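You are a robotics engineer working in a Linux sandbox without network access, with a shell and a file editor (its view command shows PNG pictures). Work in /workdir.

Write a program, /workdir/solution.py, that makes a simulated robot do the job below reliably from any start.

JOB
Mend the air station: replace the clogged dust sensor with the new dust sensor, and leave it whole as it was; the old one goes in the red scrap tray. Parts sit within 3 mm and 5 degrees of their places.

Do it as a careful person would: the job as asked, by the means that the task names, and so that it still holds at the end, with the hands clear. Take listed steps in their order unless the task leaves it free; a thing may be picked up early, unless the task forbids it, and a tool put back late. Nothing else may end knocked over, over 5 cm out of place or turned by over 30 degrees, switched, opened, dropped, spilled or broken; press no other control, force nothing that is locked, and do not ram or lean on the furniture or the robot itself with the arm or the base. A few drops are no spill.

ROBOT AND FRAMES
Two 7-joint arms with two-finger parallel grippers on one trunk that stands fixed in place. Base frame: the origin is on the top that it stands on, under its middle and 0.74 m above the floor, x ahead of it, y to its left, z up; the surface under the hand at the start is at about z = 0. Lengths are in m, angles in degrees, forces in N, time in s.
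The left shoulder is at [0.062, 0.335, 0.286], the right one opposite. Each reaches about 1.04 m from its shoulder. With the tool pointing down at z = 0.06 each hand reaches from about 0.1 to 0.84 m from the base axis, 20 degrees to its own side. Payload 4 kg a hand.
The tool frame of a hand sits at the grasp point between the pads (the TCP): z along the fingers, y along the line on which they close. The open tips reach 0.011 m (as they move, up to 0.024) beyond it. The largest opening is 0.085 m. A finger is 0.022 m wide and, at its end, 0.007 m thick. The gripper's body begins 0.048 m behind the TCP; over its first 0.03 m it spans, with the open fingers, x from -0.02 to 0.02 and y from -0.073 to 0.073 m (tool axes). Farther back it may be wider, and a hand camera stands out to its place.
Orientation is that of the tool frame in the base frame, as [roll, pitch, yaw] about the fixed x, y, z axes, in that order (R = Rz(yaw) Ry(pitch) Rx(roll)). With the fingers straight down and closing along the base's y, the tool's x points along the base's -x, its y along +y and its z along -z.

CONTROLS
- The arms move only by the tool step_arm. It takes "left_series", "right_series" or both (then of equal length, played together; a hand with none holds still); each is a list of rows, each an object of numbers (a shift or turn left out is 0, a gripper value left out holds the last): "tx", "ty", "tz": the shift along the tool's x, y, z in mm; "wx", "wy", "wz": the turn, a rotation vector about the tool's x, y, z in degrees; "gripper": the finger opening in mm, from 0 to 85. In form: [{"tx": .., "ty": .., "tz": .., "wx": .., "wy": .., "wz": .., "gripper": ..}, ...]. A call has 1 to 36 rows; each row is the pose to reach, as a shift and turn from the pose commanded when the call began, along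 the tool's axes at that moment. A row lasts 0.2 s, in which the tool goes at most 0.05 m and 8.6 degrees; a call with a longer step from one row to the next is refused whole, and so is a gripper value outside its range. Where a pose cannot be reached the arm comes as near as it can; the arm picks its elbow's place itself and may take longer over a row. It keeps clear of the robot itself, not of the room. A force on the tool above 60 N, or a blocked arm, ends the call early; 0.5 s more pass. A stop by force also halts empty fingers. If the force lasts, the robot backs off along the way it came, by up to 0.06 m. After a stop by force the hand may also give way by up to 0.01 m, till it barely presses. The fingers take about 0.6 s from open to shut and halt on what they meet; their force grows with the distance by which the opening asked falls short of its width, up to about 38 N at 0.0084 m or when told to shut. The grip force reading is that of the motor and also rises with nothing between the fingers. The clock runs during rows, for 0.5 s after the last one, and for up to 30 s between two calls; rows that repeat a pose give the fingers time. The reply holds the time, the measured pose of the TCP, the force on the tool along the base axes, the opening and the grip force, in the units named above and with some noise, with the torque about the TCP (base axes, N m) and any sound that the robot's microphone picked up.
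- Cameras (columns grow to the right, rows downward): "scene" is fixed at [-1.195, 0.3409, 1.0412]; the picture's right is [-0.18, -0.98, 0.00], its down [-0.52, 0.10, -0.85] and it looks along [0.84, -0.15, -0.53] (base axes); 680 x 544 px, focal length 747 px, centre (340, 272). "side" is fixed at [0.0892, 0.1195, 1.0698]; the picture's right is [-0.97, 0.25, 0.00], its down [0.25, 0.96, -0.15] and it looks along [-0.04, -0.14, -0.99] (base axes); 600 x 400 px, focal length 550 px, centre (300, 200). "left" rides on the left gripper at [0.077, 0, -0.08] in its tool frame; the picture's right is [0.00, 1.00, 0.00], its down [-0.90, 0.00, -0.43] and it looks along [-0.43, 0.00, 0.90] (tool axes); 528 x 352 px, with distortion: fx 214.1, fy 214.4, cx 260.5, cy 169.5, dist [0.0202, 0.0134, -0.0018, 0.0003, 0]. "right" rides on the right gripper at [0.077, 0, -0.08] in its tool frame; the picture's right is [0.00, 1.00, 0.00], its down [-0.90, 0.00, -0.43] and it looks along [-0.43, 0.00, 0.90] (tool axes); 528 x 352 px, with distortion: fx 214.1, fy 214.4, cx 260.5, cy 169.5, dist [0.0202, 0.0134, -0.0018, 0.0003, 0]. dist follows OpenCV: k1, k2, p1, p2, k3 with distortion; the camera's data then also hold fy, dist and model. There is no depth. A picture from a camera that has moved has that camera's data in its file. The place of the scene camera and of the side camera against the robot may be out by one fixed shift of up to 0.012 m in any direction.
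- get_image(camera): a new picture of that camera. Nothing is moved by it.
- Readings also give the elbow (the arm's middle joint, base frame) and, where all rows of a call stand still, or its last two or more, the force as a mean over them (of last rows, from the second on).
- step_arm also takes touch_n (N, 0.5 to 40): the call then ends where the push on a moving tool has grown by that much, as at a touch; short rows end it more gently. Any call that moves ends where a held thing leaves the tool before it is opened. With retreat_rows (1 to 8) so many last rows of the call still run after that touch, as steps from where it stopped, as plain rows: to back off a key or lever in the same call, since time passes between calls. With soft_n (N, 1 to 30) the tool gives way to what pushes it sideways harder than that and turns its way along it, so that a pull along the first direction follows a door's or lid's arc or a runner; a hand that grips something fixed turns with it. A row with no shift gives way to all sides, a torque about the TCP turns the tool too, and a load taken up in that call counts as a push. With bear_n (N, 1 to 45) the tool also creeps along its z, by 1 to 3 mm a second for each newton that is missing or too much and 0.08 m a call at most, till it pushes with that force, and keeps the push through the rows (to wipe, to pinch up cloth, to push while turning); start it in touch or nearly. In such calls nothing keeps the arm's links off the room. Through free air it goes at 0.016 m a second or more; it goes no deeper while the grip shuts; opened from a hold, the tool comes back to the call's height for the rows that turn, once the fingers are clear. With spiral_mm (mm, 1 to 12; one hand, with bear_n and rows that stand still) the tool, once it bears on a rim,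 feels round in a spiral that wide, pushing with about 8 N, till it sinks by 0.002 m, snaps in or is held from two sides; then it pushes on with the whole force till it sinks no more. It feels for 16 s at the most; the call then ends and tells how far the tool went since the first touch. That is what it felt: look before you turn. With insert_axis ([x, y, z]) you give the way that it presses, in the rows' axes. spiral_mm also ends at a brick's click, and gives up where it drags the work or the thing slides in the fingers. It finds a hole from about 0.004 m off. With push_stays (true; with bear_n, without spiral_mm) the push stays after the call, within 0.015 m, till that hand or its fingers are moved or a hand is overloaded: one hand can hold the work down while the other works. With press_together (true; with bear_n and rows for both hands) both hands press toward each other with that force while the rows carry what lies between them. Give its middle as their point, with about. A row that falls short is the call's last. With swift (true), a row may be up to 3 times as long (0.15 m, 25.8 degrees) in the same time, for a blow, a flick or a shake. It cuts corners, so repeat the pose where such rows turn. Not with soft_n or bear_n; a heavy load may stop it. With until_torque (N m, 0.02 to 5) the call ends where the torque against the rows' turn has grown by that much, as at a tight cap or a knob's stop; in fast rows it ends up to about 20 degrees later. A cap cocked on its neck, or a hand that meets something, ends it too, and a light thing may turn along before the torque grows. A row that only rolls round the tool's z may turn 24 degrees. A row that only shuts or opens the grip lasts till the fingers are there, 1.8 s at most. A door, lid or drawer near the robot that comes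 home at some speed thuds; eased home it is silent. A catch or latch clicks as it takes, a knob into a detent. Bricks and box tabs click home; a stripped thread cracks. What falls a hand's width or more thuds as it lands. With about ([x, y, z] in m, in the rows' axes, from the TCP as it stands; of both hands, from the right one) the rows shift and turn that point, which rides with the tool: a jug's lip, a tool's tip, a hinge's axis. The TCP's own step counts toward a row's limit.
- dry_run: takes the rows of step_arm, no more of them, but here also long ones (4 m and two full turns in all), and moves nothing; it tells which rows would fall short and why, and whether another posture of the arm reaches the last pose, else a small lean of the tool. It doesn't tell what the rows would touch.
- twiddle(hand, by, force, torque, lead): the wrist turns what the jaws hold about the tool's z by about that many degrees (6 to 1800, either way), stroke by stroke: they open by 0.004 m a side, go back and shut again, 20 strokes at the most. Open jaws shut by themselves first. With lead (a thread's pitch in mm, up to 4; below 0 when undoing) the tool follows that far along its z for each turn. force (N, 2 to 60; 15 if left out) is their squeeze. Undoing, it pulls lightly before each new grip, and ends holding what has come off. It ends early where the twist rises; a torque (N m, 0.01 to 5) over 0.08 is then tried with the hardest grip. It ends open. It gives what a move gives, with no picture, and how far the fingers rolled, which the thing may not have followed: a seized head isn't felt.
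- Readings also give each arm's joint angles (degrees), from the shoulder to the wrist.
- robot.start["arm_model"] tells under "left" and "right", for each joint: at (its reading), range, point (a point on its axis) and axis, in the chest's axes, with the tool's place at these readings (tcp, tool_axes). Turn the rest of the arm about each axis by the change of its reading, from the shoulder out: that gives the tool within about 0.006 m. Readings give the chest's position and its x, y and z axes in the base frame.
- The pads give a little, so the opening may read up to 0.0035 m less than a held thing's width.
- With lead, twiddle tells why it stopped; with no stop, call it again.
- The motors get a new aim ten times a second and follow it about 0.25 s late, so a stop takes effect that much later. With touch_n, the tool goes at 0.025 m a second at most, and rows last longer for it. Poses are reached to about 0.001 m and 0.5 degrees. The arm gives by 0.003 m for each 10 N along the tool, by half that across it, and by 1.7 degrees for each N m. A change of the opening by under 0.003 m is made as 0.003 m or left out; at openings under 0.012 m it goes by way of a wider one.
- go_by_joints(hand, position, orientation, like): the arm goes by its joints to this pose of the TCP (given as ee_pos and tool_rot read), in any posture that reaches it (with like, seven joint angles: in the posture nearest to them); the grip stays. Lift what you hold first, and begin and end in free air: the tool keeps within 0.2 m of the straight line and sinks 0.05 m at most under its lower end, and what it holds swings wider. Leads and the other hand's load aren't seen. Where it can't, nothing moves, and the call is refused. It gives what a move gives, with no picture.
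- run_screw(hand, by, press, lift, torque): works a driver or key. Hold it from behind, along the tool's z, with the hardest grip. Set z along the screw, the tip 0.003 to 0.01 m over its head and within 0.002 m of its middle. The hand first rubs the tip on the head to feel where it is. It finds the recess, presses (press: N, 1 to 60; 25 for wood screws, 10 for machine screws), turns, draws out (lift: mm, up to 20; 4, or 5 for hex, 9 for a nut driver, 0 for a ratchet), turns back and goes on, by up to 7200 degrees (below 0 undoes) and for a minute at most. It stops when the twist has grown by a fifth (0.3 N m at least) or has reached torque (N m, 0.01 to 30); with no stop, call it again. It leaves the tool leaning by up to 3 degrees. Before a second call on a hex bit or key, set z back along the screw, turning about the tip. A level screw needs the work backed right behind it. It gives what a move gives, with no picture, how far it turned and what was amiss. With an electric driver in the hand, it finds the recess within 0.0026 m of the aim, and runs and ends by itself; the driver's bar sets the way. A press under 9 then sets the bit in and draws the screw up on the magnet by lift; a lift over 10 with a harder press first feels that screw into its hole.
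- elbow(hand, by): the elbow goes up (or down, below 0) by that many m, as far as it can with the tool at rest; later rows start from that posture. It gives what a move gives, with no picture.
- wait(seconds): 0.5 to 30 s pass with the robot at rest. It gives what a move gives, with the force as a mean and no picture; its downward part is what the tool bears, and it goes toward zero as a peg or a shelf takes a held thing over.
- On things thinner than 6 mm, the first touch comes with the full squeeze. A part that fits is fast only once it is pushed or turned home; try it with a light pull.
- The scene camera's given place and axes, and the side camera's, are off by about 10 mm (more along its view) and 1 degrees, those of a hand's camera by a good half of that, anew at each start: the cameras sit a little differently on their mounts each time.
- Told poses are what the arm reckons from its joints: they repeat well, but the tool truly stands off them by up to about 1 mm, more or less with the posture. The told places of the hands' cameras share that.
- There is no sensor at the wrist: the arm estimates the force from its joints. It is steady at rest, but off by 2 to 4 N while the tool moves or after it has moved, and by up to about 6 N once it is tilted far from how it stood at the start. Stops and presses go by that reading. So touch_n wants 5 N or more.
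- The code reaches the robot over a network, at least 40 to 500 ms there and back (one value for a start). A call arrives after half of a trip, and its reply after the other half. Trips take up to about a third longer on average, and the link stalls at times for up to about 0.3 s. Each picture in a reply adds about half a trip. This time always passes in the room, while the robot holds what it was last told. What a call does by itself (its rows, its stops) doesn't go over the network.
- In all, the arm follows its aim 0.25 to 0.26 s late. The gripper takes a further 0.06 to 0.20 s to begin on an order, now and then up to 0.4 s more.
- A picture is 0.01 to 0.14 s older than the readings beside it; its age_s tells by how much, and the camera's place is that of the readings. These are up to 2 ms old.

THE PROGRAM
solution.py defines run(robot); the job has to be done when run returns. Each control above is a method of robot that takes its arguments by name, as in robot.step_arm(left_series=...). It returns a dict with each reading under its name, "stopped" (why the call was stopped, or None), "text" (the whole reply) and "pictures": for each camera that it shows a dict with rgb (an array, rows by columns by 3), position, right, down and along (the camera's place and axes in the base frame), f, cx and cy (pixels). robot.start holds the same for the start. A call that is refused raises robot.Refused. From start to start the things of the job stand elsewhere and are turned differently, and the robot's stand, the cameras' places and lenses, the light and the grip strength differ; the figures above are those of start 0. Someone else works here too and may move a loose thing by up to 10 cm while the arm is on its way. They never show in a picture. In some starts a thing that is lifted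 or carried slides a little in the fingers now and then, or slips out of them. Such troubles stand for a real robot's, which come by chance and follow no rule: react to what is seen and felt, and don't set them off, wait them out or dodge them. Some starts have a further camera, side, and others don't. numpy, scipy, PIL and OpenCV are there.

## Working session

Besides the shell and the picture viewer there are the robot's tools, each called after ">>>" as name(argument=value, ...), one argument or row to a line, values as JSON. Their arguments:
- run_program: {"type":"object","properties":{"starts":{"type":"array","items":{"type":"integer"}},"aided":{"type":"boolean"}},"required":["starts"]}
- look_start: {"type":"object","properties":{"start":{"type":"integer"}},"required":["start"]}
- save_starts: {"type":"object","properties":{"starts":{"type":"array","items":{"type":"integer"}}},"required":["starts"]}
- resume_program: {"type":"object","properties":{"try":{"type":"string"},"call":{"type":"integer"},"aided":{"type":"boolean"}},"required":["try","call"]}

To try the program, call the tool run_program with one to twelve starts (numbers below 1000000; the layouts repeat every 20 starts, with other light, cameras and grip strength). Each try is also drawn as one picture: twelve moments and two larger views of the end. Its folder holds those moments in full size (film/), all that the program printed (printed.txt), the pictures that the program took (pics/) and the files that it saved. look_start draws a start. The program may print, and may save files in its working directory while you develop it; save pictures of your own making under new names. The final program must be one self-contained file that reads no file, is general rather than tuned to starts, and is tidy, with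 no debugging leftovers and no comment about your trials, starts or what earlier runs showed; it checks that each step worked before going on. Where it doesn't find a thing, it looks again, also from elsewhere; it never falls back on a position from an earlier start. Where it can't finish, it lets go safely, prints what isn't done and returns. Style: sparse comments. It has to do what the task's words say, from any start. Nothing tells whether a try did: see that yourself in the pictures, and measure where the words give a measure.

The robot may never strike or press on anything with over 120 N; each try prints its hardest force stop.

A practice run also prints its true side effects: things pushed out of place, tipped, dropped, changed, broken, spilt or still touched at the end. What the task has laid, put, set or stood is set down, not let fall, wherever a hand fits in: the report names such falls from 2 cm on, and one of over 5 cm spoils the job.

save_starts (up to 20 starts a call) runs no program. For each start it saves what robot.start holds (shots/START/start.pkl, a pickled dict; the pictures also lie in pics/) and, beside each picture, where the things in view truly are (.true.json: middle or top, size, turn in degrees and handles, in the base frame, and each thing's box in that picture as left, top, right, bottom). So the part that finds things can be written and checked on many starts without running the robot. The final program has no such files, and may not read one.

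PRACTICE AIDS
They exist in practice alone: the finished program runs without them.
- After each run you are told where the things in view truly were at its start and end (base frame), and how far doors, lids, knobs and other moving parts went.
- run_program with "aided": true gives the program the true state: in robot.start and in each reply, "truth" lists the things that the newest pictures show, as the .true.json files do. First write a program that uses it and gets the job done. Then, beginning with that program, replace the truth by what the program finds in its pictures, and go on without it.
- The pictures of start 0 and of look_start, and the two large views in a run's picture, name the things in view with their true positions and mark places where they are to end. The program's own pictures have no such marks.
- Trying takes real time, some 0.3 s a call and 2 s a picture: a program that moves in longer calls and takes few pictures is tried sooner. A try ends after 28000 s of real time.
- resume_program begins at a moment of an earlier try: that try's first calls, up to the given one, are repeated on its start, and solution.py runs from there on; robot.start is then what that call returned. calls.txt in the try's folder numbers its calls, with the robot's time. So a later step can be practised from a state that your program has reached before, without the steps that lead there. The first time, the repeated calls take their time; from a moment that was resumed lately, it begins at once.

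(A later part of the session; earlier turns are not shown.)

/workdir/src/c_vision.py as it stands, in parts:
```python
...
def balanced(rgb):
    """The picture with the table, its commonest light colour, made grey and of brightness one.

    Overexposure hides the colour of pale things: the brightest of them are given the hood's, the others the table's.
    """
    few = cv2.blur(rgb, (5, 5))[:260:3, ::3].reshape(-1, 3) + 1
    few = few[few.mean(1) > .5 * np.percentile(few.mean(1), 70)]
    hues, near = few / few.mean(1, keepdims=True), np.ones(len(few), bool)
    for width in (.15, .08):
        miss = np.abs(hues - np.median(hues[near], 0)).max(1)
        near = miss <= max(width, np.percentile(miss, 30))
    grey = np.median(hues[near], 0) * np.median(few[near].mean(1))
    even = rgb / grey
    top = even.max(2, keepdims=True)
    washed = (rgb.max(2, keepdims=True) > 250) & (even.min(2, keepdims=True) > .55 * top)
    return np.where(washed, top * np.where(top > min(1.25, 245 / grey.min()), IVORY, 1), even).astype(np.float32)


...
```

```bash
cd /workdir && cat src/a_geometry.py src/d_arms.py src/x_dev.py build.sh
```

```text
"""Mend the air station: swap the clogged dust sensor for the new one and close it up again."""
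import contextlib
import functools
import itertools
import math
import re

import cv2
import numpy as np
from scipy.ndimage import distance_transform_edt, map_coordinates
from scipy.spatial.transform import Rotation

HANDS = ("left", "right")
OTHER = {"left": "right", "right": "left"}
LABEL = {"base": "station", "hood": "hood", "bar": "clamp bar", "old": "clogged sensor",
         "new": "new sensor", "tray": "scrap tray"}

# Every thing's frame is at the middle of its box, x along its length.
SIZE = {"base": np.array([.132, .080, .012]), "hood": np.array([.101, .057, .040]),
        "bar": np.array([.082, .016, .010]), "old": np.array([.044, .034, .022]),
        "new": np.array([.044, .034, .022]), "tray": np.array([.090, .072, .022])}
SEAT = {"hood": .026, "bar": .036, "old": .020, "new": .020}
TIP_HEIGHT = {"hood": .016, "bar": .0016, "old": .009, "new": .009}
POST_X, POST_TOP, TRAY_FLOOR = .033, .048, .004
OVER_TABLE, OVER_STATION = .043, .061

SHOULDER = {"left": np.array([.06, .33, .2858]), "right": np.array([.06, -.33, .2858])}
JOINT_SIGN = {"left": np.array([-1, 1, 1, 1, 1, 1, 1]), "right": np.array([1, 1, -1, 1, -1, 1, -1])}
UPPER_ARM, FOREARM, WRIST = .4208, .3143, .3095
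BARRED = 100.
STATE_SCALE = np.array([5, 5, 8, .2, .3, .3])


# ---------------------------------------------------------------- geometry

def frame(x=0., y=0., z=0., yaw=0.):
    c, s = math.cos(math.radians(yaw)), math.sin(math.radians(yaw))
    return np.array([[c, -s, 0, x], [s, c, 0, y], [0, 0, 1, z], [0, 0, 0, 1.]])


def pointing_down(heading, lean=0.):
    """Fingers down, the camera toward the heading and the wrist leaning that way."""
    c, s = math.cos(math.radians(lean)), math.sin(math.radians(lean))
    return frame(yaw=heading) @ np.array([[c, 0, -s, 0], [0, -1, 0, 0], [-s, 0, -c, 0], [0, 0, 0, 1.]])


def motion(vector):
    """The transform of a shift and a rotation vector."""
    pose = np.eye(4)
    pose[:3, :3] = cv2.Rodrigues(np.array(vector[3:], float))[0]
    pose[:3, 3] = vector[:3]
    return pose


def offset(a, b):
    """Shift and rotation vector that lead from a to b, in a's axes."""
    step = np.linalg.inv(a) @ b
    return np.r_[step[:3, 3], Rotation.from_matrix(step[:3, :3]).as_rotvec()]


def place(pose, points):
    return points @ np.swapaxes(pose[..., :3, :3], -1, -2) + pose[..., None, :3, 3]


def raised(pose, height):
    return frame(z=height) @ pose


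def yaw_of(pose):
    return math.degrees(math.atan2(pose[1, 0], pose[0, 0]))


def tilt_of(pose):
    return math.degrees(math.acos(np.clip(pose[2, 2], -1, 1)))


def wrap(angle, period=360.):
    return (angle + period / 2) % period - period / 2


def apart(a, b):
    return float(np.linalg.norm(a[:2, 3] - b[:2, 3]))


def half_height(name, pose):
    return float(np.abs(pose[2, :3]) @ SIZE[name]) / 2


def tipped(axis, angle):
    return motion(np.r_[0, 0, 0, math.radians(angle) * np.eye(3)[axis]])


def levelled(pose):
    """The turn, within a thing, to axes whose z is the one of its own that points most nearly up."""
    k = np.abs(pose[2, :3]).argmax()
    z, x = np.sign(pose[2, k]) * np.eye(3)[k], np.eye(3)[2 if k == 0 else 0]
    turn = np.eye(4)
    turn[:3, :3] = np.array([x, np.cross(z, x), z]).T
    return turn


def quarter_turns(name, pose):
    """How many quarter turns a thing lies from the way up that the job needs."""
    turns = round(tilt_of(levelled(pose)) / 90)
    return {"old": 0, "bar": turns % 2}.get(name, turns)


def resting_axis(name, pose):
    """The axis of the face onto which a thing tips from this attitude; the hood is top-heavy."""
    centre = np.array([0, 0, .014 * (name == "hood")])
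    return (np.abs(pose[2, :3]) / (SIZE[name] / 2 + np.sign(pose[2, :3]) * centre)).argmax()


def box_distance(points, pose, size):
    out = np.abs((points - pose[:3, 3]) @ pose[:3, :3]) - np.asarray(size) / 2
    return np.linalg.norm(np.maximum(out, 0), axis=-1) + np.minimum(out.max(-1), 0)


def solids_of(name, pose):
    """The boxes that a thing is made of."""
    if name == "base":
        parts = [((0, 0, 0), SIZE[name]), ((0, 0, .0075), (.094, .050, .003)), ((0, 0, .012), (.052, .042, .006))]
        parts += [((s * POST_X, 0, .024), (.006, .006, .036)) for s in (-1, 1)]
    elif name == "tray":
        parts = [((s * .0425, 0, 0), (.005, .072, .022)) for s in (-1, 1)]
        parts += [((0, s * .0335, 0), (.090, .005, .022)) for s in (-1, 1)]
    else:
        parts = [((0, 0, 0), SIZE[name])]
    return [(pose @ frame(*centre), np.array(size)) for centre, size in parts]


# ---------------------------------------------------------------- the robot's shape

def tip_depth(opening):
    """How far the finger tips reach beyond the TCP."""
    return math.sqrt(.057 ** 2 - (opening / 2 - .0052) ** 2) - .0321


def lowest_tip(tool, opening):
    tips = [(x, y, tip_depth(opening)) for x in (-.011, .011) for y in (-opening / 2 - .007, opening / 2 + .007)]
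    return place(tool, np.array(tips))[..., 2].min(-1)


def backed(tool, distance):
    """The tool drawn back by distance, as steeply as its pads' plane allows."""
    across = tool[..., :3, 1]
    way = np.array([0, 0, 1]) - across[..., 2:] * across
    tool = tool.copy()
    tool[..., :3, 3] += distance * way / np.linalg.norm(way, axis=-1, keepdims=True)
    return tool


def hand_spheres(opening):
    """Rows of x, y, z, radius and the clearance wanted, in the tool frame."""
    tip, half = 1000 * tip_depth(opening), 500 * opening
    rows = []
    for s in (-1, 1):
        rows += [(x, s * (half + y), tip - z, 0, 4) for z in (0, 9, 19, 30) for x in (-11, 11) for y in (0, 7)]
        rows += [(0, s * (half + 3.5), tip - 3.5, 3.5, 4)]
        rows += [(x, s * (half + r), tip - z, r, 4) for x in (-4.5, 4.5) for z, r in ((10, 5), (20, 6.5), (32, 6.5))]
        rows += [(0, s * (half + 9), tip - 42, 11, 4), (0, s * (half + 14), tip - 55, 16, 6)]
        rows += [(0, s * (42 + .35 * half), z, 19, 10) for z in (-62, -85)]
        rows += [(0, s * 20, -69, 22, 8), (0, s * 20, -92, 24, 10), (55, s * 20, -155, 32, 15)]
    rows += [(-40, 0, -103, 24, 12), (83, 0, -100, 22, 15), (52, 0, -108, 20, 12)]
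    rows += [(0, 0, z, 42, 15) for z in (-120, -155)] + [(0, 0, z, 48, 25) for z in (-200, -255, -310)]
    return np.array(rows) / 1000


def load_spheres(name, in_hand):
    """Points over the underside and the top rim of a held thing."""
    size = SIZE[name]
    grid = [np.linspace(-s / 2, s / 2, math.ceil(s / .022) + 1) for s in size]
    points = place(in_hand, np.array(list(itertools.product(*grid))))
    return np.c_[points, np.zeros(len(points)), np.full(len(points), .012)]


def posture(hand, tools):
    """Joint angles, elbow and shoulder-to-wrist span for tool poses, with the elbow straight up."""
    span = tools[:, :3, 3] - WRIST * tools[:, :3, 2] - SHOULDER[hand]
    reach = np.linalg.norm(span, axis=1)
    swing = np.arctan2(span[:, 1], span[:, 0])
    bend = np.arccos(np.clip((reach ** 2 - UPPER_ARM ** 2 - FOREARM ** 2) / (2 * UPPER_ARM * FOREARM), -1, 1))
    lean = np.arccos(span[:, 2] / reach) - np.arctan2(FOREARM * np.sin(bend), UPPER_ARM + FOREARM * np.cos(bend))

    def link(angle):
        return np.stack([np.sin(angle) * np.cos(swing), np.sin(angle) * np.sin(swing), np.cos(angle)], 1)

    across = np.stack([-np.sin(swing), np.cos(swing), 0 * swing], 1)
    axes = np.stack([link(lean + bend + np.pi / 2), across, link(lean + bend)], 1)
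    m = axes @ (tools[:, :3, :3] * [-1, -1, 1])
    twists = np.abs([np.arctan2(m[:, 1, 2], m[:, 0, 2]), np.arctan2(m[:, 2, 1], -m[:, 2, 0])])
    side = np.where((twists.T / [130, 155]).max(1) < ((np.pi - twists.T) / [130, 155]).max(1), 1, -1)
    joints = np.stack([swing, lean, 0 * swing, bend, np.arctan2(side * m[:, 1, 2], side * m[:, 0, 2]),
                       side * np.arccos(np.clip(m[:, 2, 2], -1, 1)),
                       np.arctan2(side * m[:, 2, 1], -side * m[:, 2, 0])], 1)
    return np.degrees(joints) * JOINT_SIGN[hand], SHOULDER[hand] + UPPER_ARM * link(lean), reach


def arm_spheres(hand, tools, shape, elbows):
    """Centres, radii and wanted clearances of the hand's shape and the arm's links, for each tool pose."""
    wrists = (tools[:, :3, 3] - WRIST * tools[:, :3, 2])[:, None]
    elbows = elbows[:, None]
    share = np.linspace(.2, 1, 5)[:, None]
    links = [wrists + share * (elbows - wrists), elbows + share[:4] * (SHOULDER[hand] - elbows)]
    centres = np.concatenate([place(tools, shape[:, :3])] + links, 1)
    return centres, np.r_[shape[:, 3], np.full(9, .055)], np.r_[shape[:, 4], np.full(9, .03)]


def trunk_distance(hand, points):
    """Distance to the mast and to the other arm's column."""
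    def column(centre, radius, height):
        out = np.linalg.norm(points[..., :2] - centre[:2], axis=-1) - radius
        over = points[..., 2] - height
        return np.hypot(np.maximum(out, 0), np.maximum(over, 0)) + np.minimum(np.maximum(out, over), 0)

    foot, along = np.array([0, 0, .115]), np.array([-.26, 0, .966])
    run = np.maximum((points - foot) @ along, 0)[..., None]
    pole = np.linalg.norm(points - foot - run * along, axis=-1) - .024
    plate = box_distance(points, frame(-.025, 0, .1025), (.19, .058, .027))
    return np.minimum.reduce([pole, plate, column(np.zeros(2), .053, .045), column(np.zeros(2), .045, .09),
                              column(SHOULDER[OTHER[hand]], .055, .34)])


def crowding(gap, wanted):
    """Cost of clearances (last axis) that fall short of what is wanted."""
    short = np.clip(1 - gap / wanted, 0, None).max(-1)
    return 3 * short ** 2 + BARRED * np.clip((short - .8) * 10, 0, None)


def overshoot(value, easy, limit):
    part = np.clip((value - easy) / (limit - easy), 0, None)
    return 2 * part ** 2 + BARRED * np.clip((part - 1) * 10, 0, None)


# ---------------------------------------------------------------- moving

class Trouble(Exception):
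    """A step did not go as planned; the job takes stock and goes on from there."""


class Slipped(Trouble):
    """The held thing has left the fingers."""


class NoWay(Trouble):
    """No free way was found, and the hand has not moved."""


class Stuck(Trouble):
    """There is nothing left to try."""


class Load:
    """A thing in a hand, with its pose in the tool frame."""

    def __init__(self, grasp, destination):
        self.hand, self.name, self.width = grasp.hand, grasp.name, grasp.width
        self.pose = np.linalg.inv(grasp.tool)
        self.destinations = [destination] * 2

    def grasp(self):
        return Grasp(self.hand, self.name, np.linalg.inv(self.pose), self.width)


class Arms:
    def __init__(self, robot, room):
        self.robot, self.room, self.readings = robot, room, dict(robot.start)
        self.load = None
        self.latched = True

    def call(self, control, **arguments):
        try:
            reply = getattr(self.robot, control)(**arguments)
        except self.robot.Refused as refusal:
            raise Trouble(f"{control} was refused: {refusal}") from refusal
        self.readings.update({key: value for key, value in reply.items() if key.startswith(HANDS)})
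        for sound in re.findall("pop|snap", str(reply.get("heard"))):
            self.latched = sound == "snap"
        return reply

    def tool(self, hand):
        pose = frame(*self.readings[hand + "_ee_pos"])
        pose[:3, :3] = Rotation.from_euler("xyz", self.readings[hand + "_tool_rot"], degrees=True).as_matrix()
        return pose

    def opening(self, hand):
        return float(np.clip(self.readings[hand + "_opening"], 0, .085))

    def lift_force(self, hand):
        return self.readings[hand + "_wrist_force"][2]

    def holds(self, hand):
        return self.load is not None and self.load.hand == hand

    def load_bottom(self):
        pose = self.tool(self.load.hand) @ self.load.pose
        return pose[2, 3] - half_height(self.load.name, pose)

    def shape(self, hand):
        shape = hand_spheres(self.opening(hand))
        return np.r_[shape, load_spheres(self.load.name, self.load.pose)] if self.holds(hand) else shape

    def spheres(self, hand):
        elbow = np.array([self.readings[hand + "_elbow"]])
        centres, radii, _ = arm_spheres(hand, self.tool(hand)[None], self.shape(hand), elbow)
        return centres[0], radii

    def solids(self):
        return self.room.solids([self.load.name] if self.load else [])

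    def fingers(self, hand, opening):
        self.call("step_arm", **{hand + "_series": [{"gripper": 1000 * opening}]})

    def follow(self, hand, poses, **guard):
        """Play the poses as rows; tell whether a stop cut them short."""
        while poses:
            start, rows = self.tool(hand), []
            for pose in poses[:36]:
                step = offset(start, pose)
                if np.linalg.norm(step[3:]) > 2.6:
                    break
                values = np.r_[1000 * step[:3], np.degrees(step[3:])]
                rows.append(dict(zip(("tx", "ty", "tz", "wx", "wy", "wz"), values.tolist())))
            stopped = self.call("step_arm", **{hand + "_series": rows}, **guard)["stopped"]
            if self.holds(hand):
                self.room.pose[self.load.name] = self.tool(hand) @ self.load.pose
                if self.opening(hand) < self.load.width - .005:
                    raise Slipped(f"the {LABEL[self.load.name]} left the fingers")
            if stopped:
                return True
            poses = poses[len(rows):]
        return False

    def straight(self, hand, goal, step=.012):
        """A free move that has to arrive; a hand that was pressing needs a second go."""
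        for _ in range(3):
            stopped = self.follow(hand, line(self.tool(hand), goal, step))
            if np.linalg.norm(offset(goal, self.tool(hand))[:3]) < .002 or stopped and abs(self.lift_force(hand)) > 15:
                break
        self.check_arrival(hand, goal)

    def shift_up(self, hand, height, step=.001):
        """Change the commanded height, whether or not the hand can follow."""
        self.follow(hand, line(self.tool(hand), raised(self.tool(hand), height), step))

    def arrived(self, hand, goal):
        miss = offset(goal, self.tool(hand))
        return np.linalg.norm(miss[:3]) < .005 and np.linalg.norm(miss[3:]) < .05

    def check_arrival(self, hand, goal):
        if not self.arrived(hand, goal):
            raise Trouble(f"the {hand} hand did not get where it was sent")

    def rise(self, hand, height, step=.01):
        self.straight(hand, raised(self.tool(hand), height), step)

    def feel(self, hand, goal, step, force=7):
        """Move until the hand touches something; tell whether it did."""
        return self.follow(hand, line(self.tool(hand), goal, step), touch_n=force)

    def go(self, hand, goal, lowest=.10):
        """Travel to goal, clear of the things, the trunk and the other arm."""
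        if self.holds(hand):
            lowest = self.tool(hand)[2, 3] - self.load_bottom() + OVER_TABLE - .002
        for clearance in (.03, .08, .16):
            self.make_room(hand, line(self.tool(hand), goal, .04), clearance)
            way = route(self.room, hand, self.tool(hand), goal, self.shape(hand), self.solids(),
                        self.spheres(OTHER[hand]), lowest, self.holds(hand))
            if way:
                break
        else:
            raise NoWay(f"no free way for the {hand} hand")
        self.travel(hand, way)

    def swing(self, hand, goal):
        """A short move by the joints, which also sets the elbow straight up; tell whether it was made."""
        try:
            self.call("go_by_joints", hand=hand, position=goal[:3, 3].tolist(), like=posture(hand, goal[None])[0][0].tolist(),
                      orientation=Rotation.from_matrix(goal[:3, :3]).as_euler("xyz", degrees=True).tolist())
        except Trouble:
            return False
        return True

    def elbow_astray(self, hand):
        return np.linalg.norm(posture(hand, self.tool(hand)[None])[1][0] - self.readings[hand + "_elbow"])

    def travel(self, hand, way):
        """Follow a route in stretches, raising the elbow again where the arm lets it wander.

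        Where the upper arm stands upright, rows would wind the shoulder, so an empty hand goes by the joints.
        """
        empty = not self.holds(hand)
        upright = [empty and lean < 12 and pose[2, 3] > .09 for lean, pose in zip(posture(hand, np.array(way))[0][:, 1], way)]
        done = 0
        while done < len(way):
            start, end = self.tool(hand), done + 1
            while (end < min(len(way), done + (5 if upright[done] else 14)) and upright[end] == upright[done]
                   and np.linalg.norm(offset(start, way[end])[3:]) < .6):
                end += 1
            pose = way[end - 1]
            stopped = not (upright[done] and self.swing(hand, pose)) and self.follow(hand, way[done:end])
            if not stopped and (self.elbow_astray(hand) > .055 or not self.arrived(hand, pose)):
                if not (empty and pose[2, 3] > .09 and self.swing(hand, pose)):
                    self.call("elbow", hand=hand, by=.2)
                    stopped = not self.arrived(hand, pose) and self.follow(hand, line(self.tool(hand), pose, .02))
                log("   elbow", hand, empty, round(self.elbow_astray(hand), 3))
            if stopped or not self.arrived(hand, pose):
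                self.room.balked[hand].append(self.tool(hand))
                self.follow(hand, line(self.tool(hand), start, .02))
                self.call("elbow", hand=hand, by=.2)
                raise Trouble(f"the {hand} hand was held up on its way")
            done = end

    def make_room(self, hand, poses, clearance):
        """Park the other arm if it stands within clearance of this hand's poses."""
        idle, poses = OTHER[hand], np.array(poses)
        centres, radii, _ = arm_spheres(hand, poses, hand_spheres(.085), posture(hand, poses)[1])
        swept = centres[:, radii > .015].reshape(-1, 3), np.tile(radii[radii > .015], len(poses))
        now = arms_gap(*self.spheres(idle), *swept).min()
        if now > clearance or self.holds(idle):
            return
        spots = np.array([frame(*(SHOULDER[idle][:2] + radius * bearing), z)
                          @ pointing_down(math.degrees(math.atan2(bearing[1], bearing[0])) + turn)
                          for bearing in self.room.BEARINGS for radius in (.25, .29, .33, .38) for z in (.18, .25, .34)
                          for turn in (-50, 0, 50)])
        shape, busy = self.shape(idle), self.spheres(hand)
        cost = self.room.cost(idle, spots, shape, [], busy)
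        spots, cost = spots[cost < BARRED], cost[cost < BARRED]
        centres, radii, _ = arm_spheres(idle, spots, shape, posture(idle, spots)[1])
        gap = arms_gap(centres[:, radii > .015], radii[radii > .015], *swept).min(1)
        cost += 12 * np.clip(1 - gap / .16, 0, None) ** 2 + 2 * np.linalg.norm(spots[:, :3, 3] - self.tool(idle)[:3, 3], axis=1)
        cost += 4 * (spots[:, 0, 3] < .04)
        for i in [i for i in np.argsort(cost) if gap[i] > now + .01][:5]:
            way = route(self.room, idle, self.tool(idle), spots[i], shape, self.solids(), busy, .14)
            if way:
                self.travel(idle, way)
                return


import pickle, time, traceback, sys
np.set_printoptions(suppress=True, linewidth=200, legacy='1.25')
def log(*a):
    with open('log.txt','a') as f: print(*a,file=f)
_print=print
def print(*a,**k):
    _print(*a,**k)
    if 'file' not in k: log('##',*a)
TN={'air station base':'base','air station hood':'hood','clamp bar':'bar','clogged dust sensor':'old','new dust sensor':'new','scrap tray':'tray'}
_call=Arms.call
def _traced(s,control,**kw):
    rep=_call(s,control,**kw)
    s.count=getattr(s,'count',0)+1; s.last=rep
    h=kw.get('hand') or kw.get('camera') or ('left' if 'left_series' in kw else 'right')
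    with open('trace.txt','a') as f:
        if control=='get_image': print(s.count,'image',h,file=f)
        else:
            rows=kw.get(h+'_series')
            extra=[l[:260] for l in rep['text'].split('\n') if not l.startswith(('left_','right_','time','chest')) and 'allow a turn' not in l]
            fr=sys._getframe(1); names=[]
            while fr and len(names)<5: names.append(fr.f_code.co_name); fr=fr.f_back
            print(s.count,rep.get('time'),'<'.join(n for n in names if n not in('follow','call')),h,rows and len(rows),rep[h+'_ee_pos'],rep[h+'_tool_rot'],'F',rep[h+'_wrist_force'],'op',rep[h+'_opening'],rep[h+'_gripper_force'],'oF',rep[OTHER[h]+'_wrist_force'],extra or '',file=f)
    return rep
Arms.call=_traced
_snap=Eyes.snap
def _snapped(s,hand):
    s.n=getattr(s,'n',0)+1
    pose,on,doubt,mount,missing=dict(s.room.pose),dict(s.on),s.doubt.copy(),dict(s.mount),set(s.missing)
    _snap(s,hand); rep=s.arms.last; L=s.arms.load; s.truth={}; s.notes=[]
    fr=sys._getframe(1); names=[]
    while fr and len(names)<4: names.append(fr.f_code.co_name); fr=fr.f_back
    s.tag='<'.join(n for n in names if n not in('look','_looked','see','_look_at_load'))
    for t in rep.get('truth') or []:
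        if t['name'] in TN: s.truth[TN[t['name']]]=t
    pickle.dump(dict(pic=rep['pictures'][hand],hand=hand,tag=s.tag,readings={k:v for k,v in s.arms.readings.items() if k!='pictures'},truth=rep.get('truth'),pose=pose,on=on,doubt=doubt,mount=mount,missing=missing,
        load=L and (L.hand,L.name,L.width,L.pose)),open('p%02d.pkl'%s.n,'wb'))
Eyes.snap=_snapped
_absorb=Eyes.absorb
def _absorbed(s,n,f):
    s.notes.append('%s s%.2f v%.2f c%.2f x%.0f'%(n,f.support,f.share,f.colour,s.surprise(n,f)[2])); _absorb(s,n,f)
Eyes.absorb=_absorbed
def _report(s,names,extra=''):
    o='  p%d c%d %s %s | '%(s.n,s.arms.count,s.hand[0],s.tag)+'; '.join(s.notes)
    for n in dict.fromkeys(names+([s.arms.load.name] if s.arms.load else [])):
        if n in s.truth:
            t=s.truth[n]; p=s.room.pose[n]; e=p[:3,3]-t['centre']+[0,0,.018*(n=='base')]
            o+=' |%s %s %.1f t%s'%(n,np.round(1000*e,1),wrap(yaw_of(p)-t['yaw'],180),t.get('tilt'))
    log(o,'u%.1f'%(1000*s.unsure(s.hand)),extra,s.missing or '')
_look=Eyes.look
def _looked(s,hand,wanted=()):
    c=s.changes; t=time.process_time(); r=_look(s,hand,wanted); t=time.process_time()-t
    _report(s,list(wanted)[:1],('CHANGE ' if s.changes!=c else '')+('%.1fs'%t if t>1 else '')); return r
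Eyes.look=_looked
_lal=Eyes.look_at_load
def _look_at_load(s): _lal(s); _report(s,[])
Eyes.look_at_load=_look_at_load
def run(robot):
    try: Job(robot).run()
    except Exception: traceback.print_exc(file=sys.stdout)
#!/bin/sh
cd /workdir/src; cat a_geometry.py b_plan.py c_vision.py c_z_eyes.py d_arms.py e_job.py x_dev.py "$@" > ../solution.py; python -m py_compile ../solution.py && rm -rf ../__pycache__
```

```bash
cd /workdir && cat src/b_plan.py
```

```text
# ---------------------------------------------------------------- planning

class Room:
    """What is known to stand where, and what a pose of an arm costs among it."""
    CELL, ORIGIN, CELLS = .005, np.array([-.15, -.5]), (180, 200)
    CLUTTER_HEIGHT = .1
    BEARINGS = np.array([(math.cos(a), math.sin(a)) for a in np.radians(np.arange(0, 360, 15))])

    def __init__(self, free_points):
        self.pose = {}
        self.free_points = np.array(free_points)[:, :2]
        self.bare = np.zeros(self.CELLS, bool)
        self.covered = np.zeros(self.CELLS, bool)
        self.votes = np.zeros(self.CELLS)
        self.to_bulky = np.ones(self.CELLS)
        self.to_unknown = np.zeros(self.CELLS)
        self.visited = [(.25, 0.)]
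        self.balked = {hand: [] for hand in HANDS}

    def cell_points(self):
        cells = np.stack(np.indices(self.CELLS), -1) * self.CELL + self.ORIGIN
        return np.dstack([cells, np.zeros(self.CELLS)])

    def note_table(self, bare, covered):
        """Bulky is what no view shows bare; fit to put things on is what most views show bare all round."""
        self.votes += np.where(cv2.dilate(covered.astype(np.uint8), np.ones((3, 3))), -1, bare)
        self.bare |= bare
        self.covered |= covered
        for name, pose in self.pose.items():
            self.covered &= box_distance(self.cell_points(), pose, SIZE[name] + [0, 0, .1]) > .012
        disc = cv2.getStructuringElement(cv2.MORPH_ELLIPSE, (7, 7))
        bulky = cv2.morphologyEx((self.covered & ~self.bare).astype(np.uint8), cv2.MORPH_OPEN, disc)
        self.to_bulky = distance_transform_edt(bulky == 0) * self.CELL
        self.to_unknown = distance_transform_edt(self.votes > 0) * self.CELL

    def lookup(self, grid, points):
        index = np.rint((points[..., :2] - self.ORIGIN) / self.CELL).astype(int)
        return grid[np.clip(index[..., 0], 0, self.CELLS[0] - 1), np.clip(index[..., 1], 0, self.CELLS[1] - 1)]

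    def solids(self, without=()):
        return [s for name, pose in self.pose.items() if name not in without for s in solids_of(name, pose)]

    def bounds(self):
        """How far open air reaches in each bearing: round the shoulders, the work and where the arms stood."""
        groups = ((np.array(list(SHOULDER.values())), .075), (np.array(self.visited + [(-.1, 0)]), .16),
                  (self.free_points, .04))
        return np.max([(points[:, :2] @ self.BEARINGS.T).max(0) + margin for points, margin in groups], 0)

    def cost(self, hand, tools, shape, solids, other_arm=None):
        tools = np.asarray(tools)
        joints, elbows, reach = posture(hand, tools)
        cost = overshoot(-reach, -.29, -.254) + overshoot(reach, .68, .725)
        cost += overshoot(-joints[:, 1], -14, 30)
        for joint, easy, limit in ((1, 100, 120), (4, 60, 130), (5, 100, 113), (6, 95, 155)):
            cost += overshoot(np.abs(joints[:, joint]), easy, limit)
        for pose in self.balked[hand]:
            cost += 30 * np.exp(-(((tools - pose)[:, :3] / [.6, .6, .6, .04]) ** 2).sum((1, 2)))
        ok = np.flatnonzero(cost < 5 * BARRED)
        if not len(ok):
            return cost
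        centres, radii, wanted = arm_spheres(hand, tools[ok], shape, elbows[ok])
        gap = trunk_distance(hand, centres) - radii
        own = np.linalg.norm(centres[:, :len(shape), :2] - SHOULDER[hand][:2], axis=-1) - .055 - shape[:, 3]
        extra = crowding(gap, np.maximum(wanted, .012)) + crowding(gap[:, -6:], .11) + crowding(own, .02)
        height = centres[..., 2] - radii
        gap = np.where(radii > .007, height, height * wanted / .0012)
        for pose, size in solids:
            low = height < pose[2, 3] + np.abs(pose[2, :3]) @ size / 2 + .03
            gap[low] = np.minimum(gap[low], box_distance(centres[low], pose, size) - (radii + 0 * gap)[low])
        extra += crowding(gap, wanted)
        clutter = np.maximum(self.lookup(self.to_bulky, centres) - radii, height - self.CLUTTER_HEIGHT)
        extra += np.minimum(5 * np.clip(1 - clutter / .025, 0, None).max(1) ** 2, 30)
        beyond = ((centres[..., :2] @ self.BEARINGS.T - self.bounds()).max(-1) + radii).max(1)
        extra += np.minimum((np.clip(beyond, 0, None) / .018) ** 2, 30 + 100 * beyond.clip(0))
        if other_arm is not None:
            extra += crowding(arms_gap(centres, radii, *other_arm), .03)
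        cost[ok] += extra
        return cost


def arms_gap(centres, radii, other_centres, other_radii):
    """Clearance of each of an arm's spheres from the nearest sphere of the other arm."""
    flat = centres.reshape(-1, 3)
    squares = (flat ** 2).sum(1)[:, None] + (other_centres ** 2).sum(1) - 2 * flat @ other_centres.T
    return (np.sqrt(np.maximum(squares, 0)) - other_radii).min(1).reshape(centres.shape[:-1]) - radii


def state_of(tool, hand=None):
    """Place, heading and lean (about the heading's axes) of a tool; for a hand, the heading its wrist is wound to."""
    axis = np.cross([0, 0, -1], tool[:3, 2])
    lean = axis / max(np.linalg.norm(axis), 1e-9) * math.acos(np.clip(-tool[2, 2], -1, 1))
    heading = yaw_of(motion(np.r_[0, 0, 0, -lean]) @ tool)
    if hand:
        out = tool[:3, 3] - WRIST * tool[:3, 2] - SHOULDER[hand]
        swing = math.degrees(math.atan2(out[1], out[0]))
        heading = swing + wrap(heading - swing)
    return np.r_[tool[:3, 3], math.radians(heading), lean @ frame(yaw=heading)[:3, :2]]


def tools_of(states):
    zero = np.zeros(len(states))
    turn = Rotation.from_rotvec(np.c_[zero, zero, states[:, 3]]) * Rotation.from_rotvec(np.c_[states[:, 4:], zero])
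    tools = np.tile(np.eye(4), (len(states), 1, 1))
    tools[:, :3, :3] = turn.as_matrix() * [1, -1, -1]
    tools[:, :3, 3] = states[:, :3]
    return tools


def between(a, b, step):
    """Tool poses after state a up to state b."""
    angle = math.degrees(abs(b[3] - a[3]) + np.linalg.norm(b[4:] - a[4:]))
    count = max(1, math.ceil(max(np.linalg.norm(b[:3] - a[:3]) / step, angle / 7)))
    return list(tools_of(a + np.arange(1, count + 1)[:, None] / count * (b - a)))


def line(start, goal, step):
    a, b = state_of(start), state_of(goal)
    b[3] = a[3] + wrap(b[3] - a[3], 2 * math.pi)
    return between(a, b, step)


def scattered(first, last, lowest, count, width):
    """Random states round the straight way from first to last."""
    dice = np.random.default_rng(0)
    states = first + dice.uniform(-.1, 1.1, (count, 6)) * (last - first)
    states += dice.normal(size=(count, 6)) * [.1, .1, .06, .5, .2, .2] * dice.uniform(.2, width, (count, 1))
    states[:, 2] = lowest + np.abs(states[:, 2] - lowest)
    return states


def explore(first, last, targets, barred):
    """Tool poses that lead from first to last, found by growing a tree from each end, or None."""
    def grow(tree, target):
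        gaps = np.array([state for state, _ in tree]) - state_of(target)
        gaps[:, 3] = wrap(gaps[:, 3], 2 * math.pi)
        path = tree[np.linalg.norm(gaps * STATE_SCALE, axis=1).argmin()][1]
        tools = line(path[-1], target, .02)
        free = np.argmax(np.r_[barred(tools), True])
        if free:
            reached = tools[-1 if free == len(tools) else 2 * free // 3]
            tree.append((state_of(reached), path + [reached]))
        return free == len(tools)

    trees = [[(state_of(end), [end])] for end in (first, last)]
    for i, target in enumerate(targets):
        grow(trees[i % 2], target)
        if grow(trees[1 - i % 2], trees[i % 2][-1][1][-1]):
            path, way = trees[0][-1][1] + trees[1][-1][1][-2::-1], []
            while len(path) > 1:
                skip = next((k for k in range(len(path) - 1, 1, -1) if not barred(line(path[0], path[k], .02)).any()), 1)
                way, path = way + [line(path[0], path[skip], .02)], path[skip:]
            return way
    return None


def route(room, hand, start, goal, shape, solids, other_arm, lowest, laden=False):
    """Rows for the cheapest way found from start to goal, or None; a load is kept low in case it slips."""
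    def cost(tools):
        return room.cost(hand, tools, shape, solids, other_arm)

    def legs(*states):
        return [between(p, q, .02) for p, q in zip(states, states[1:]) if np.abs(q - p).max() > 1e-6]

    def length(*states):
        return np.linalg.norm(np.diff(states, axis=0) * STATE_SCALE, axis=1).sum() + 60 * laden * np.max(states, 0)[2]

    def rated(*states):
        return cost(sum(legs(*states), [start, goal])).max() + length(*states), legs(*states)

    def up_to(state, height):
        return np.r_[state[:2], max(state[2], height), state[3:]]

    a, b = state_of(start, hand), state_of(goal, hand)
    first, last = up_to(a, lowest), up_to(b, lowest)
    ends = cost(sum(legs(a, first) + legs(last, b), [start, goal])).max()
    ways = [rated(a, up_to(a, lowest + rise), up_to(b, lowest + rise), b) for rise in (0, .015, .03, .05, .08, .12)]
    score, way = min(ways, key=lambda entry: entry[0])
    if score > ends + length(a, first, last, b) + 1.5:
        vias = scattered(first, last, lowest, 900, 1.3)
        rank = np.maximum(cost(tools_of(vias)), ends) + [length(a, first, via, last, b) for via in vias]
        for i in np.argsort(rank)[:120]:
            if rank[i] < min(score - .5, ends + 20):
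                score, way = min((score, way), rated(a, first, vias[i], last, b), key=lambda entry: entry[0])
    for allowance in (4, 15):
        if ends < BARRED and score > ends + length(a, first, last, b) + allowance + 8:
            targets = tools_of(scattered(first, last, lowest, 400, 2))
            found = explore(*tools_of(np.array([first, last])), targets, lambda tools: cost(tools) > ends + allowance)
            if found:
                score, way = ends + allowance, legs(a, first) + found + legs(last, b)
    if score > max(BARRED, cost([start, goal]).max() + 10):
        return None
    return [pose for leg in way for pose in leg + leg[-1:]] or [goal]


class Grasp:
    """A hand, its pose in the thing's frame, and the width between the pads."""

    def __init__(self, hand, name, tool, width, cost=0.):
        self.hand, self.name, self.tool, self.width, self.cost = hand, name, tool, width, cost
        self.approach = min(width + .016, .085)
        self.release = width + .010


def top_grasp(size, tip_height, heading, lean, along=0.):
    """The tool's pose in the frame of a level box, with the lowest corner of the tips at tip_height."""
    width = size[1 if heading % 180 == 0 else 0]
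    tool = pointing_down(heading, lean)
    pad = place(tool, np.array([[0, 0, tip_depth(width) - .007]]))[0]
    return frame(along - pad[0], -pad[1], tip_height - size[2] / 2 - lowest_tip(tool, width)) @ tool, width


def view_poses(tool, target):
    """Poses turned like tool from which the hand's camera looks down on target, with their costs."""
    heading = np.r_[tool[:2, 0] / np.linalg.norm(tool[:2, 0]), 0]
    camera = place(tool, np.array([[.077, 0, -.08]]))[0]
    lean = math.degrees(math.asin(-tool[2, 0]))
    poses, costs = [], []
    for rise, slant in itertools.product((.05, .07, .10, .14), (4, 11, 18, 25)):
        drop = camera[2] + rise - target[2]
        wanted = target + heading * drop * math.tan(math.radians(lean + slant))
        poses.append(frame(*(wanted - camera)[:2], rise) @ tool)
        costs.append(12 * (rise - .05) + ((slant - 9) / 14) ** 2)
    return np.array(poses), np.array(costs)


def station_cost(room, hand, name, tools, poses, opening, looking=True):
    """What it costs to come down to these tool poses, with a look at the thing's poses from above."""
    shape, solids = hand_spheres(opening), room.solids(without=[name])
    tools = np.array(tools)
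    cost = np.max([room.cost(hand, backed(tools, z), shape, solids) for z in (0, .02, .05)], 0)
    for i in np.flatnonzero(cost < BARRED) if looking else ():
        views, effort = view_poses(tools[i], poses[i][:3, 3])
        cost[i] += .5 * (room.cost(hand, views, shape, solids) + effort).min()
    return cost


def grasps(room, name, crosswise):
    """The ways to take a thing from above, however it lies, cheapest first."""
    pose = room.pose[name]
    turn = levelled(pose)
    size = np.abs(turn[:3, :3].T) @ SIZE[name]
    tip_height = max(TIP_HEIGHT[name], size[2] - .026)
    leans, shifts = range(-24, 25, 8) if name == "bar" else range(-32, 33, 8), [(0, 0)]
    if tilt_of(pose) > 3:
        leans, shifts = range(-50, 51, 10), [(0, 0), (0, .005)] + [(s * .022, .002) for s in (-1, 1) if size[0] > .07]
    options = []
    for heading, lean, (along, higher) in itertools.product(range(0, 360, 90 if crosswise else 180), leans, shifts):
        tool, width = top_grasp(size, tip_height + higher, heading, lean, along * (heading % 180 == 0))
        tool = pose @ turn @ tool
        sunk = max(.0016 - lowest_tip(tool, width), .0016 - lowest_tip(tool, width + .016), 0)
        slant, roll = 180 - tilt_of(tool), math.degrees(math.asin(tool[2, 1]))
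        if width < .06 and slant < 55 and sunk < size[2] / 2:
            cost = (slant / 14) ** 2 + (roll / 14) ** 2 + (along / .02) ** 2 + (higher + sunk) / .005
            cost += 15 * (name == "hood" and width < SIZE[name][1] - .001)
            options.append((np.linalg.inv(pose) @ backed(tool, sunk), width, cost))
    found = [Grasp(hand, name, *option) for hand in HANDS for option in options]
    for grasp in found:
        grasp.cost += station_cost(room, grasp.hand, name, [pose @ grasp.tool], [pose], grasp.approach)[0]
    return sorted((g for g in found if g.cost < BARRED), key=lambda g: g.cost)


def drags(room, name):
    """A shift over the table that takes a thing into the open, and ways to set the shut fingers on it, cheapest first."""
    pose, solids = room.pose[name], room.solids([name])
    outline = place(pose, load_spheres(name, np.eye(4))[:, :3])

    def space(points):
        gaps = [box_distance(points, *solid) for solid in solids] + [room.lookup(room.to_bulky, points)]
        return np.minimum(np.min(gaps + [trunk_distance(hand, points) / 2 for hand in HANDS], 0), .03).mean()

    shift = max(np.c_[.025 * room.BEARINGS, 0 * room.BEARINGS[:, 0]], key=lambda way: space(outline + way) + space(outline + way / 3))
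    found = []
    for hand, heading, lean in itertools.product(HANDS, range(0, 360, 45), (0, -15, 15, -30, 30)):
        tool = pointing_down(yaw_of(pose @ levelled(pose)) + heading, lean)
        tip = place(tool, np.array([[math.copysign(.011, lean) * bool(lean), 0, tip_depth(0)]]))[0]
        tool = frame(*(pose[:3, 3] + [0, 0, half_height(name, pose)] - tip)) @ tool
        cost = station_cost(room, hand, name, [tool, frame(*shift) @ tool], [pose] * 2, 0).max() + (lean / 10) ** 2
        found.append(Grasp(hand, name, np.linalg.inv(pose) @ tool, 0, cost))
        found[-1].approach = 0
    return shift, sorted((g for g in found if g.cost < BARRED), key=lambda g: g.cost)


def best_goal(room, grasp, goals):
    """The cheapest of the goal poses for a thing in this grasp, as (cost, goal)."""
    goals = np.array(goals)
    cost = station_cost(room, grasp.hand, grasp.name, goals @ grasp.tool, goals, grasp.release)
    cost += [np.linalg.norm(offset(room.pose[grasp.name], goal)[3:]) / 5 for goal in goals]
    return cost.min(), goals[cost.argmin()]


def ways_down(grasp, pose):
    """Attitudes in which to let a thing go on the table, with costs: on a face, or on an edge from which it tips there."""
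    name, ways = grasp.name, []
    for k, sense in itertools.product(range(3), (-1, 1)):
        level = np.eye(4)
        level[:3, :3] = Rotation.align_vectors([[0, 0, 1]], [sense * pose[:3, k]])[0].as_matrix() @ pose[:3, :3]
        axis = np.cross((level @ grasp.tool)[:3, 2], [0, 0, -1]) + 1e-9
        axis = np.r_[0, 0, 0, axis / np.linalg.norm(axis)]
        for short in (0, 15, 30, 42) if quarter_turns(name, level) < quarter_turns(name, pose) else (0,):
            lie, further = (motion(axis * math.radians(angle)) @ level for angle in (short, short + 9 * (short > 0)))
            slant = 180 - tilt_of(lie @ grasp.tool)
            height = max(half_height(name, lie), .0015 - lowest_tip(lie @ grasp.tool, grasp.approach))
            if resting_axis(name, further) == k and slant < 62 and height < half_height(name, lie) + .01:
                cost = 25 * quarter_turns(name, level) + short / 12 + max(slant - 30, 0) / 4
                ways.append((cost + np.linalg.norm(offset(pose, level)[3:]), raised(lie, height)))
    return sorted(ways, key=lambda way: way[0])


def parking_spots(room, name, lie):
    """Poses on bare table for a thing, roomiest and nearest to the station first, with their costs."""
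    grid = np.array(list(itertools.product(np.arange(.10, .52, .02), np.arange(-.30, .31, .02), (0, -40, 40, 90, -90))))
    grid = grid[room.lookup(room.to_unknown, grid) > .015]
    spots = np.array([frame(x, y, 0, yaw) for x, y, yaw in grid]).reshape(-1, 4, 4) @ lie
    points = place(spots, load_spheres(name, np.eye(4))[:, :3])
    cost = crowding(room.lookup(room.to_unknown, points), .03) + crowding(trunk_distance("left", points), .09)
    for shoulder in SHOULDER.values():
        cost += crowding(np.linalg.norm(points[..., :2] - shoulder[:2], axis=-1) - .06, .22)
    for other, pose in room.pose.items():
        if other != name:
            cost += crowding(box_distance(points, pose, SIZE[other]), .075 if "hood" in (name, other) else .05)
    cost += 5 * np.linalg.norm(grid[:, :2] - room.pose["base"][:2, 3], axis=1) + np.abs(grid[:, 2]) / 200
    order = [i for i in np.argsort(cost)[:400] if cost[i] < BARRED]
    return spots[order], cost[order]


def best_spot(room, grasp):
    """The cheapest place on the table for a thing in this grasp, as (cost, pose)."""
    best = (np.inf, None)
    for effort, lie in ways_down(grasp, room.pose[grasp.name])[:3]:
        spots, cost = parking_spots(room, grasp.name, lie) if effort < best[0] else ((), ())
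        if len(spots):
            where = room, grasp.hand, grasp.name
            cost = cost + effort + 2 * station_cost(*where, spots @ grasp.tool, spots, grasp.approach, False)
            few = np.argsort(cost)[:12]
            cost = cost[few] + station_cost(*where, spots[few] @ grasp.tool, spots[few], grasp.approach)
            best = min(best, (cost.min(), spots[few[cost.argmin()]]), key=lambda option: option[0])
    return best


def hold_approach(tools):
    """Stages of the holding hand: coming in along its fingers, just over the ledge, and on it."""
    return [raised(tools, .006) @ frame(z=-back) for back in (.075, .03, .015, 0)] + [tools]


def hold_downs():
    """Ways to press on the base plate's ledge, in its frame, as (tool, opening, point pressed on, cost)."""
    options, leans = [], (18, 28, 38, 48)
    for end, x, lean, side in itertools.product((-1, 1), (.042, .052), leans, (-1, 1)):
        tool = pointing_down(90 - 90 * end * side, side * lean)
        edge = place(tool, np.array([[side * .011, 0, tip_depth(.068)]]))[0]
        options.append((frame(*(np.array([end * x, 0, .006]) - edge)) @ tool, .068, np.array([end * x, 0]), 0.))
    ledge = np.array([(x * sx, y * sy, .006) for x, y in ((.061, .035), (.0595, .0335), (.058, .032), (.0595, .018), (.045, .0345))
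                      for sx in (-1, 1) for sy in (-1, 1)])
    inside = (SIZE["base"][:2] / 2 - np.abs(ledge[:, :2])).min(1)
    shape = hand_spheres(0)
    tips = np.array([(x, y, tip_depth(0)) for x in (-.011, .011) for y in (-.007, .007)])
    for bearing, lean, roll in itertools.product(range(0, 360, 15), leans, (0, 90, 180, 270)):
        tool = pointing_down(bearing, lean) @ frame(yaw=roll)
        turned = place(tool, tips)
        for corner in turned[turned[:, 2] < turned[:, 2].min() + 1e-4]:
            tools = np.array([frame(*(point - corner)) @ tool for point in ledge])
            centres = place(np.array(hold_approach(tools)[1:]), shape[:, :3])
            gap = (box_distance(centres, frame(z=SEAT["hood"]), SIZE["hood"]) - shape[:, 3]).min((0, 2))
            options += [(tools[i], 0., ledge[i, :2], .5 + ((.009 - min(gap[i], inside[i])) / .004) ** 2)
                        for i in np.flatnonzero(gap > .004)]
    return options


def plan_opening(room):
    """Pairs of a grasp on the hood and a hold on the base by the other hand, cheapest first."""
    base, hood = room.pose["base"], room.pose["hood"]
    holds, plans = hold_downs(), []
    for holder in HANDS:
        pulls = []
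        for heading, lean, along in itertools.product((0, 180), range(-30, 31, 10), (0, -.012, .012, -.024, .024)):
            tool, width = top_grasp(SIZE["hood"], TIP_HEIGHT["hood"], heading, lean, along)
            grasp = Grasp(OTHER[holder], "hood", tool, width, (lean / 22) ** 2 + (along / .022) ** 2)
            grasp.cost += station_cost(room, grasp.hand, "hood", [hood @ tool], [hood], grasp.approach, False)[0]
            if grasp.cost < BARRED:
                pulls.append((grasp, (np.linalg.inv(base) @ hood @ frame(along))[:2, 3]))
        for opening in {h[1] for h in holds}:
            chosen = [h for h in holds if h[1] == opening]
            tools, points = base @ np.array([h[0] for h in chosen]), np.array([h[2] for h in chosen])
            shape = hand_spheres(opening)
            stages = hold_approach(tools)
            cost = np.max([room.cost(holder, stage, shape, room.solids(["base"])) for stage in stages[::2]], 0)
            cost += (np.degrees(np.arccos(-tools[:, 2, 2])) / 40) ** 2 + [h[3] for h in chosen]
            keep = [i for i in np.argsort(cost)[:400] if cost[i] < BARRED]
            if not keep:
                continue
            homeward = stages[0][keep].copy()
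            homeward[:, :2, 3] += .3 * (SHOULDER[holder][:2] + [.3, 0] - homeward[:, :2, 3])
            tools = np.concatenate([stage[keep] for stage in stages[::2]] + [homeward])
            centres, radii, _ = arm_spheres(holder, tools, shape, posture(holder, tools)[1])
            for grasp, middle in pulls:
                pulling = np.array([hood @ grasp.tool, raised(hood @ grasp.tool, .02)])
                theirs, their_radii, _ = arm_spheres(grasp.hand, pulling, hand_spheres(grasp.width + .006),
                                                     posture(grasp.hand, pulling)[1])
                big, their_big = radii > .006, their_radii > .006
                gap = arms_gap(centres[:, big], radii[big], theirs[:, their_big].reshape(-1, 3),
                               np.tile(their_radii[their_big], 2))
                tight = crowding(gap, np.where(radii[big] > .04, .03, .016)).reshape(4, -1)
                lever = np.linalg.norm(points[keep] - middle, axis=1)
                total = grasp.cost + cost[keep] + 2 * tight[:3].max(0) + np.minimum(tight[3], 4) + (lever / .05) ** 2
                plans += [(total[i], grasp, chosen[keep[i]]) for i in np.argsort(total)[:2] if total[i] < BARRED]
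    return sorted(plans, key=lambda plan: plan[0])
```

```bash
cd /workdir && export OMP_NUM_THREADS=1 OPENBLAS_NUM_THREADS=1 && sed -i 's/> \.55 \* top)/> .76 * top)/' src/c_vision.py && V=12 python3 dev/replay.py none,blue,grey+bright,blue+bright,red+bright,grey+glare 7 track
```

```text
none fail 0/289 err [[0.6, 1.6, 2.0], [0.2, 0.5, 0.9]] 
    []
blue fail 1/289 err [[0.6, 1.6, 2.0], [0.2, 0.5, 2.1]] quiet 1/129;
    [('quiet', '032808/p22')]
grey+bright fail 4/289 err [[0.7, 1.7, 2.2], [0.2, 0.6, 76.9]] confirm bar 1/6; quiet 3/129;
    [('confirm bar', '027409/p38'), ('quiet', '027409/p38'), ('quiet', '032808/p22'), ('quiet', '033805/p25')]
blue+bright fail 31/289 err [[0.7, 1.6, 3.1], [0.3, 0.5, 1.0]] confirm hood 4/12; quiet 21/129; see hood 5/29; see new 1/7;
    [('quiet', '027400/p50'), ('see hood', '027402/p06'), ('quiet', '027402/p06'), ('see hood', '027402/p34'), ('quiet', '027402/p34'), ('confirm hood', '027402/p41'), ('quiet', '027402/p41'), ('quiet', '027403/p28'), ('quiet', '027404/p21'), ('quiet', '027409/p17'), ('quiet', '027409/p45'), ('see hood', '027413/p06')]
red+bright fail 19/289 err [[0.7, 1.6, 4.2], [0.3, 0.6, 72.9]] confirm bar 1/6; quiet 12/129; see bar 4/7; see hood 2/29;
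    [('see hood', '027402/p06'), ('quiet', '027402/p06'), ('quiet', '027403/p28'), ('confirm bar', '027409/p38'), ('quiet', '027409/p38'), ('see hood', '027411/p06'), ('quiet', '027411/p06'), ('quiet', '027413/p13'), ('see bar', '027416/p28'), ('quiet', '027416/p28'), ('see bar', '032801/p29'), ('quiet', '032801/p29')]
grey+glare fail 7/289 err [[0.7, 1.6, 4.3], [0.2, 0.6, 65.0]] quiet 4/129; see bar 3/7;
    [('see bar', '027416/p28'), ('see bar', '032801/p29'), ('quiet', '032801/p29'), ('quiet', '032808/p22'), ('quiet', '033805/p25'), ('see bar', '033814/p31'), ('quiet', '033814/p31')]
```

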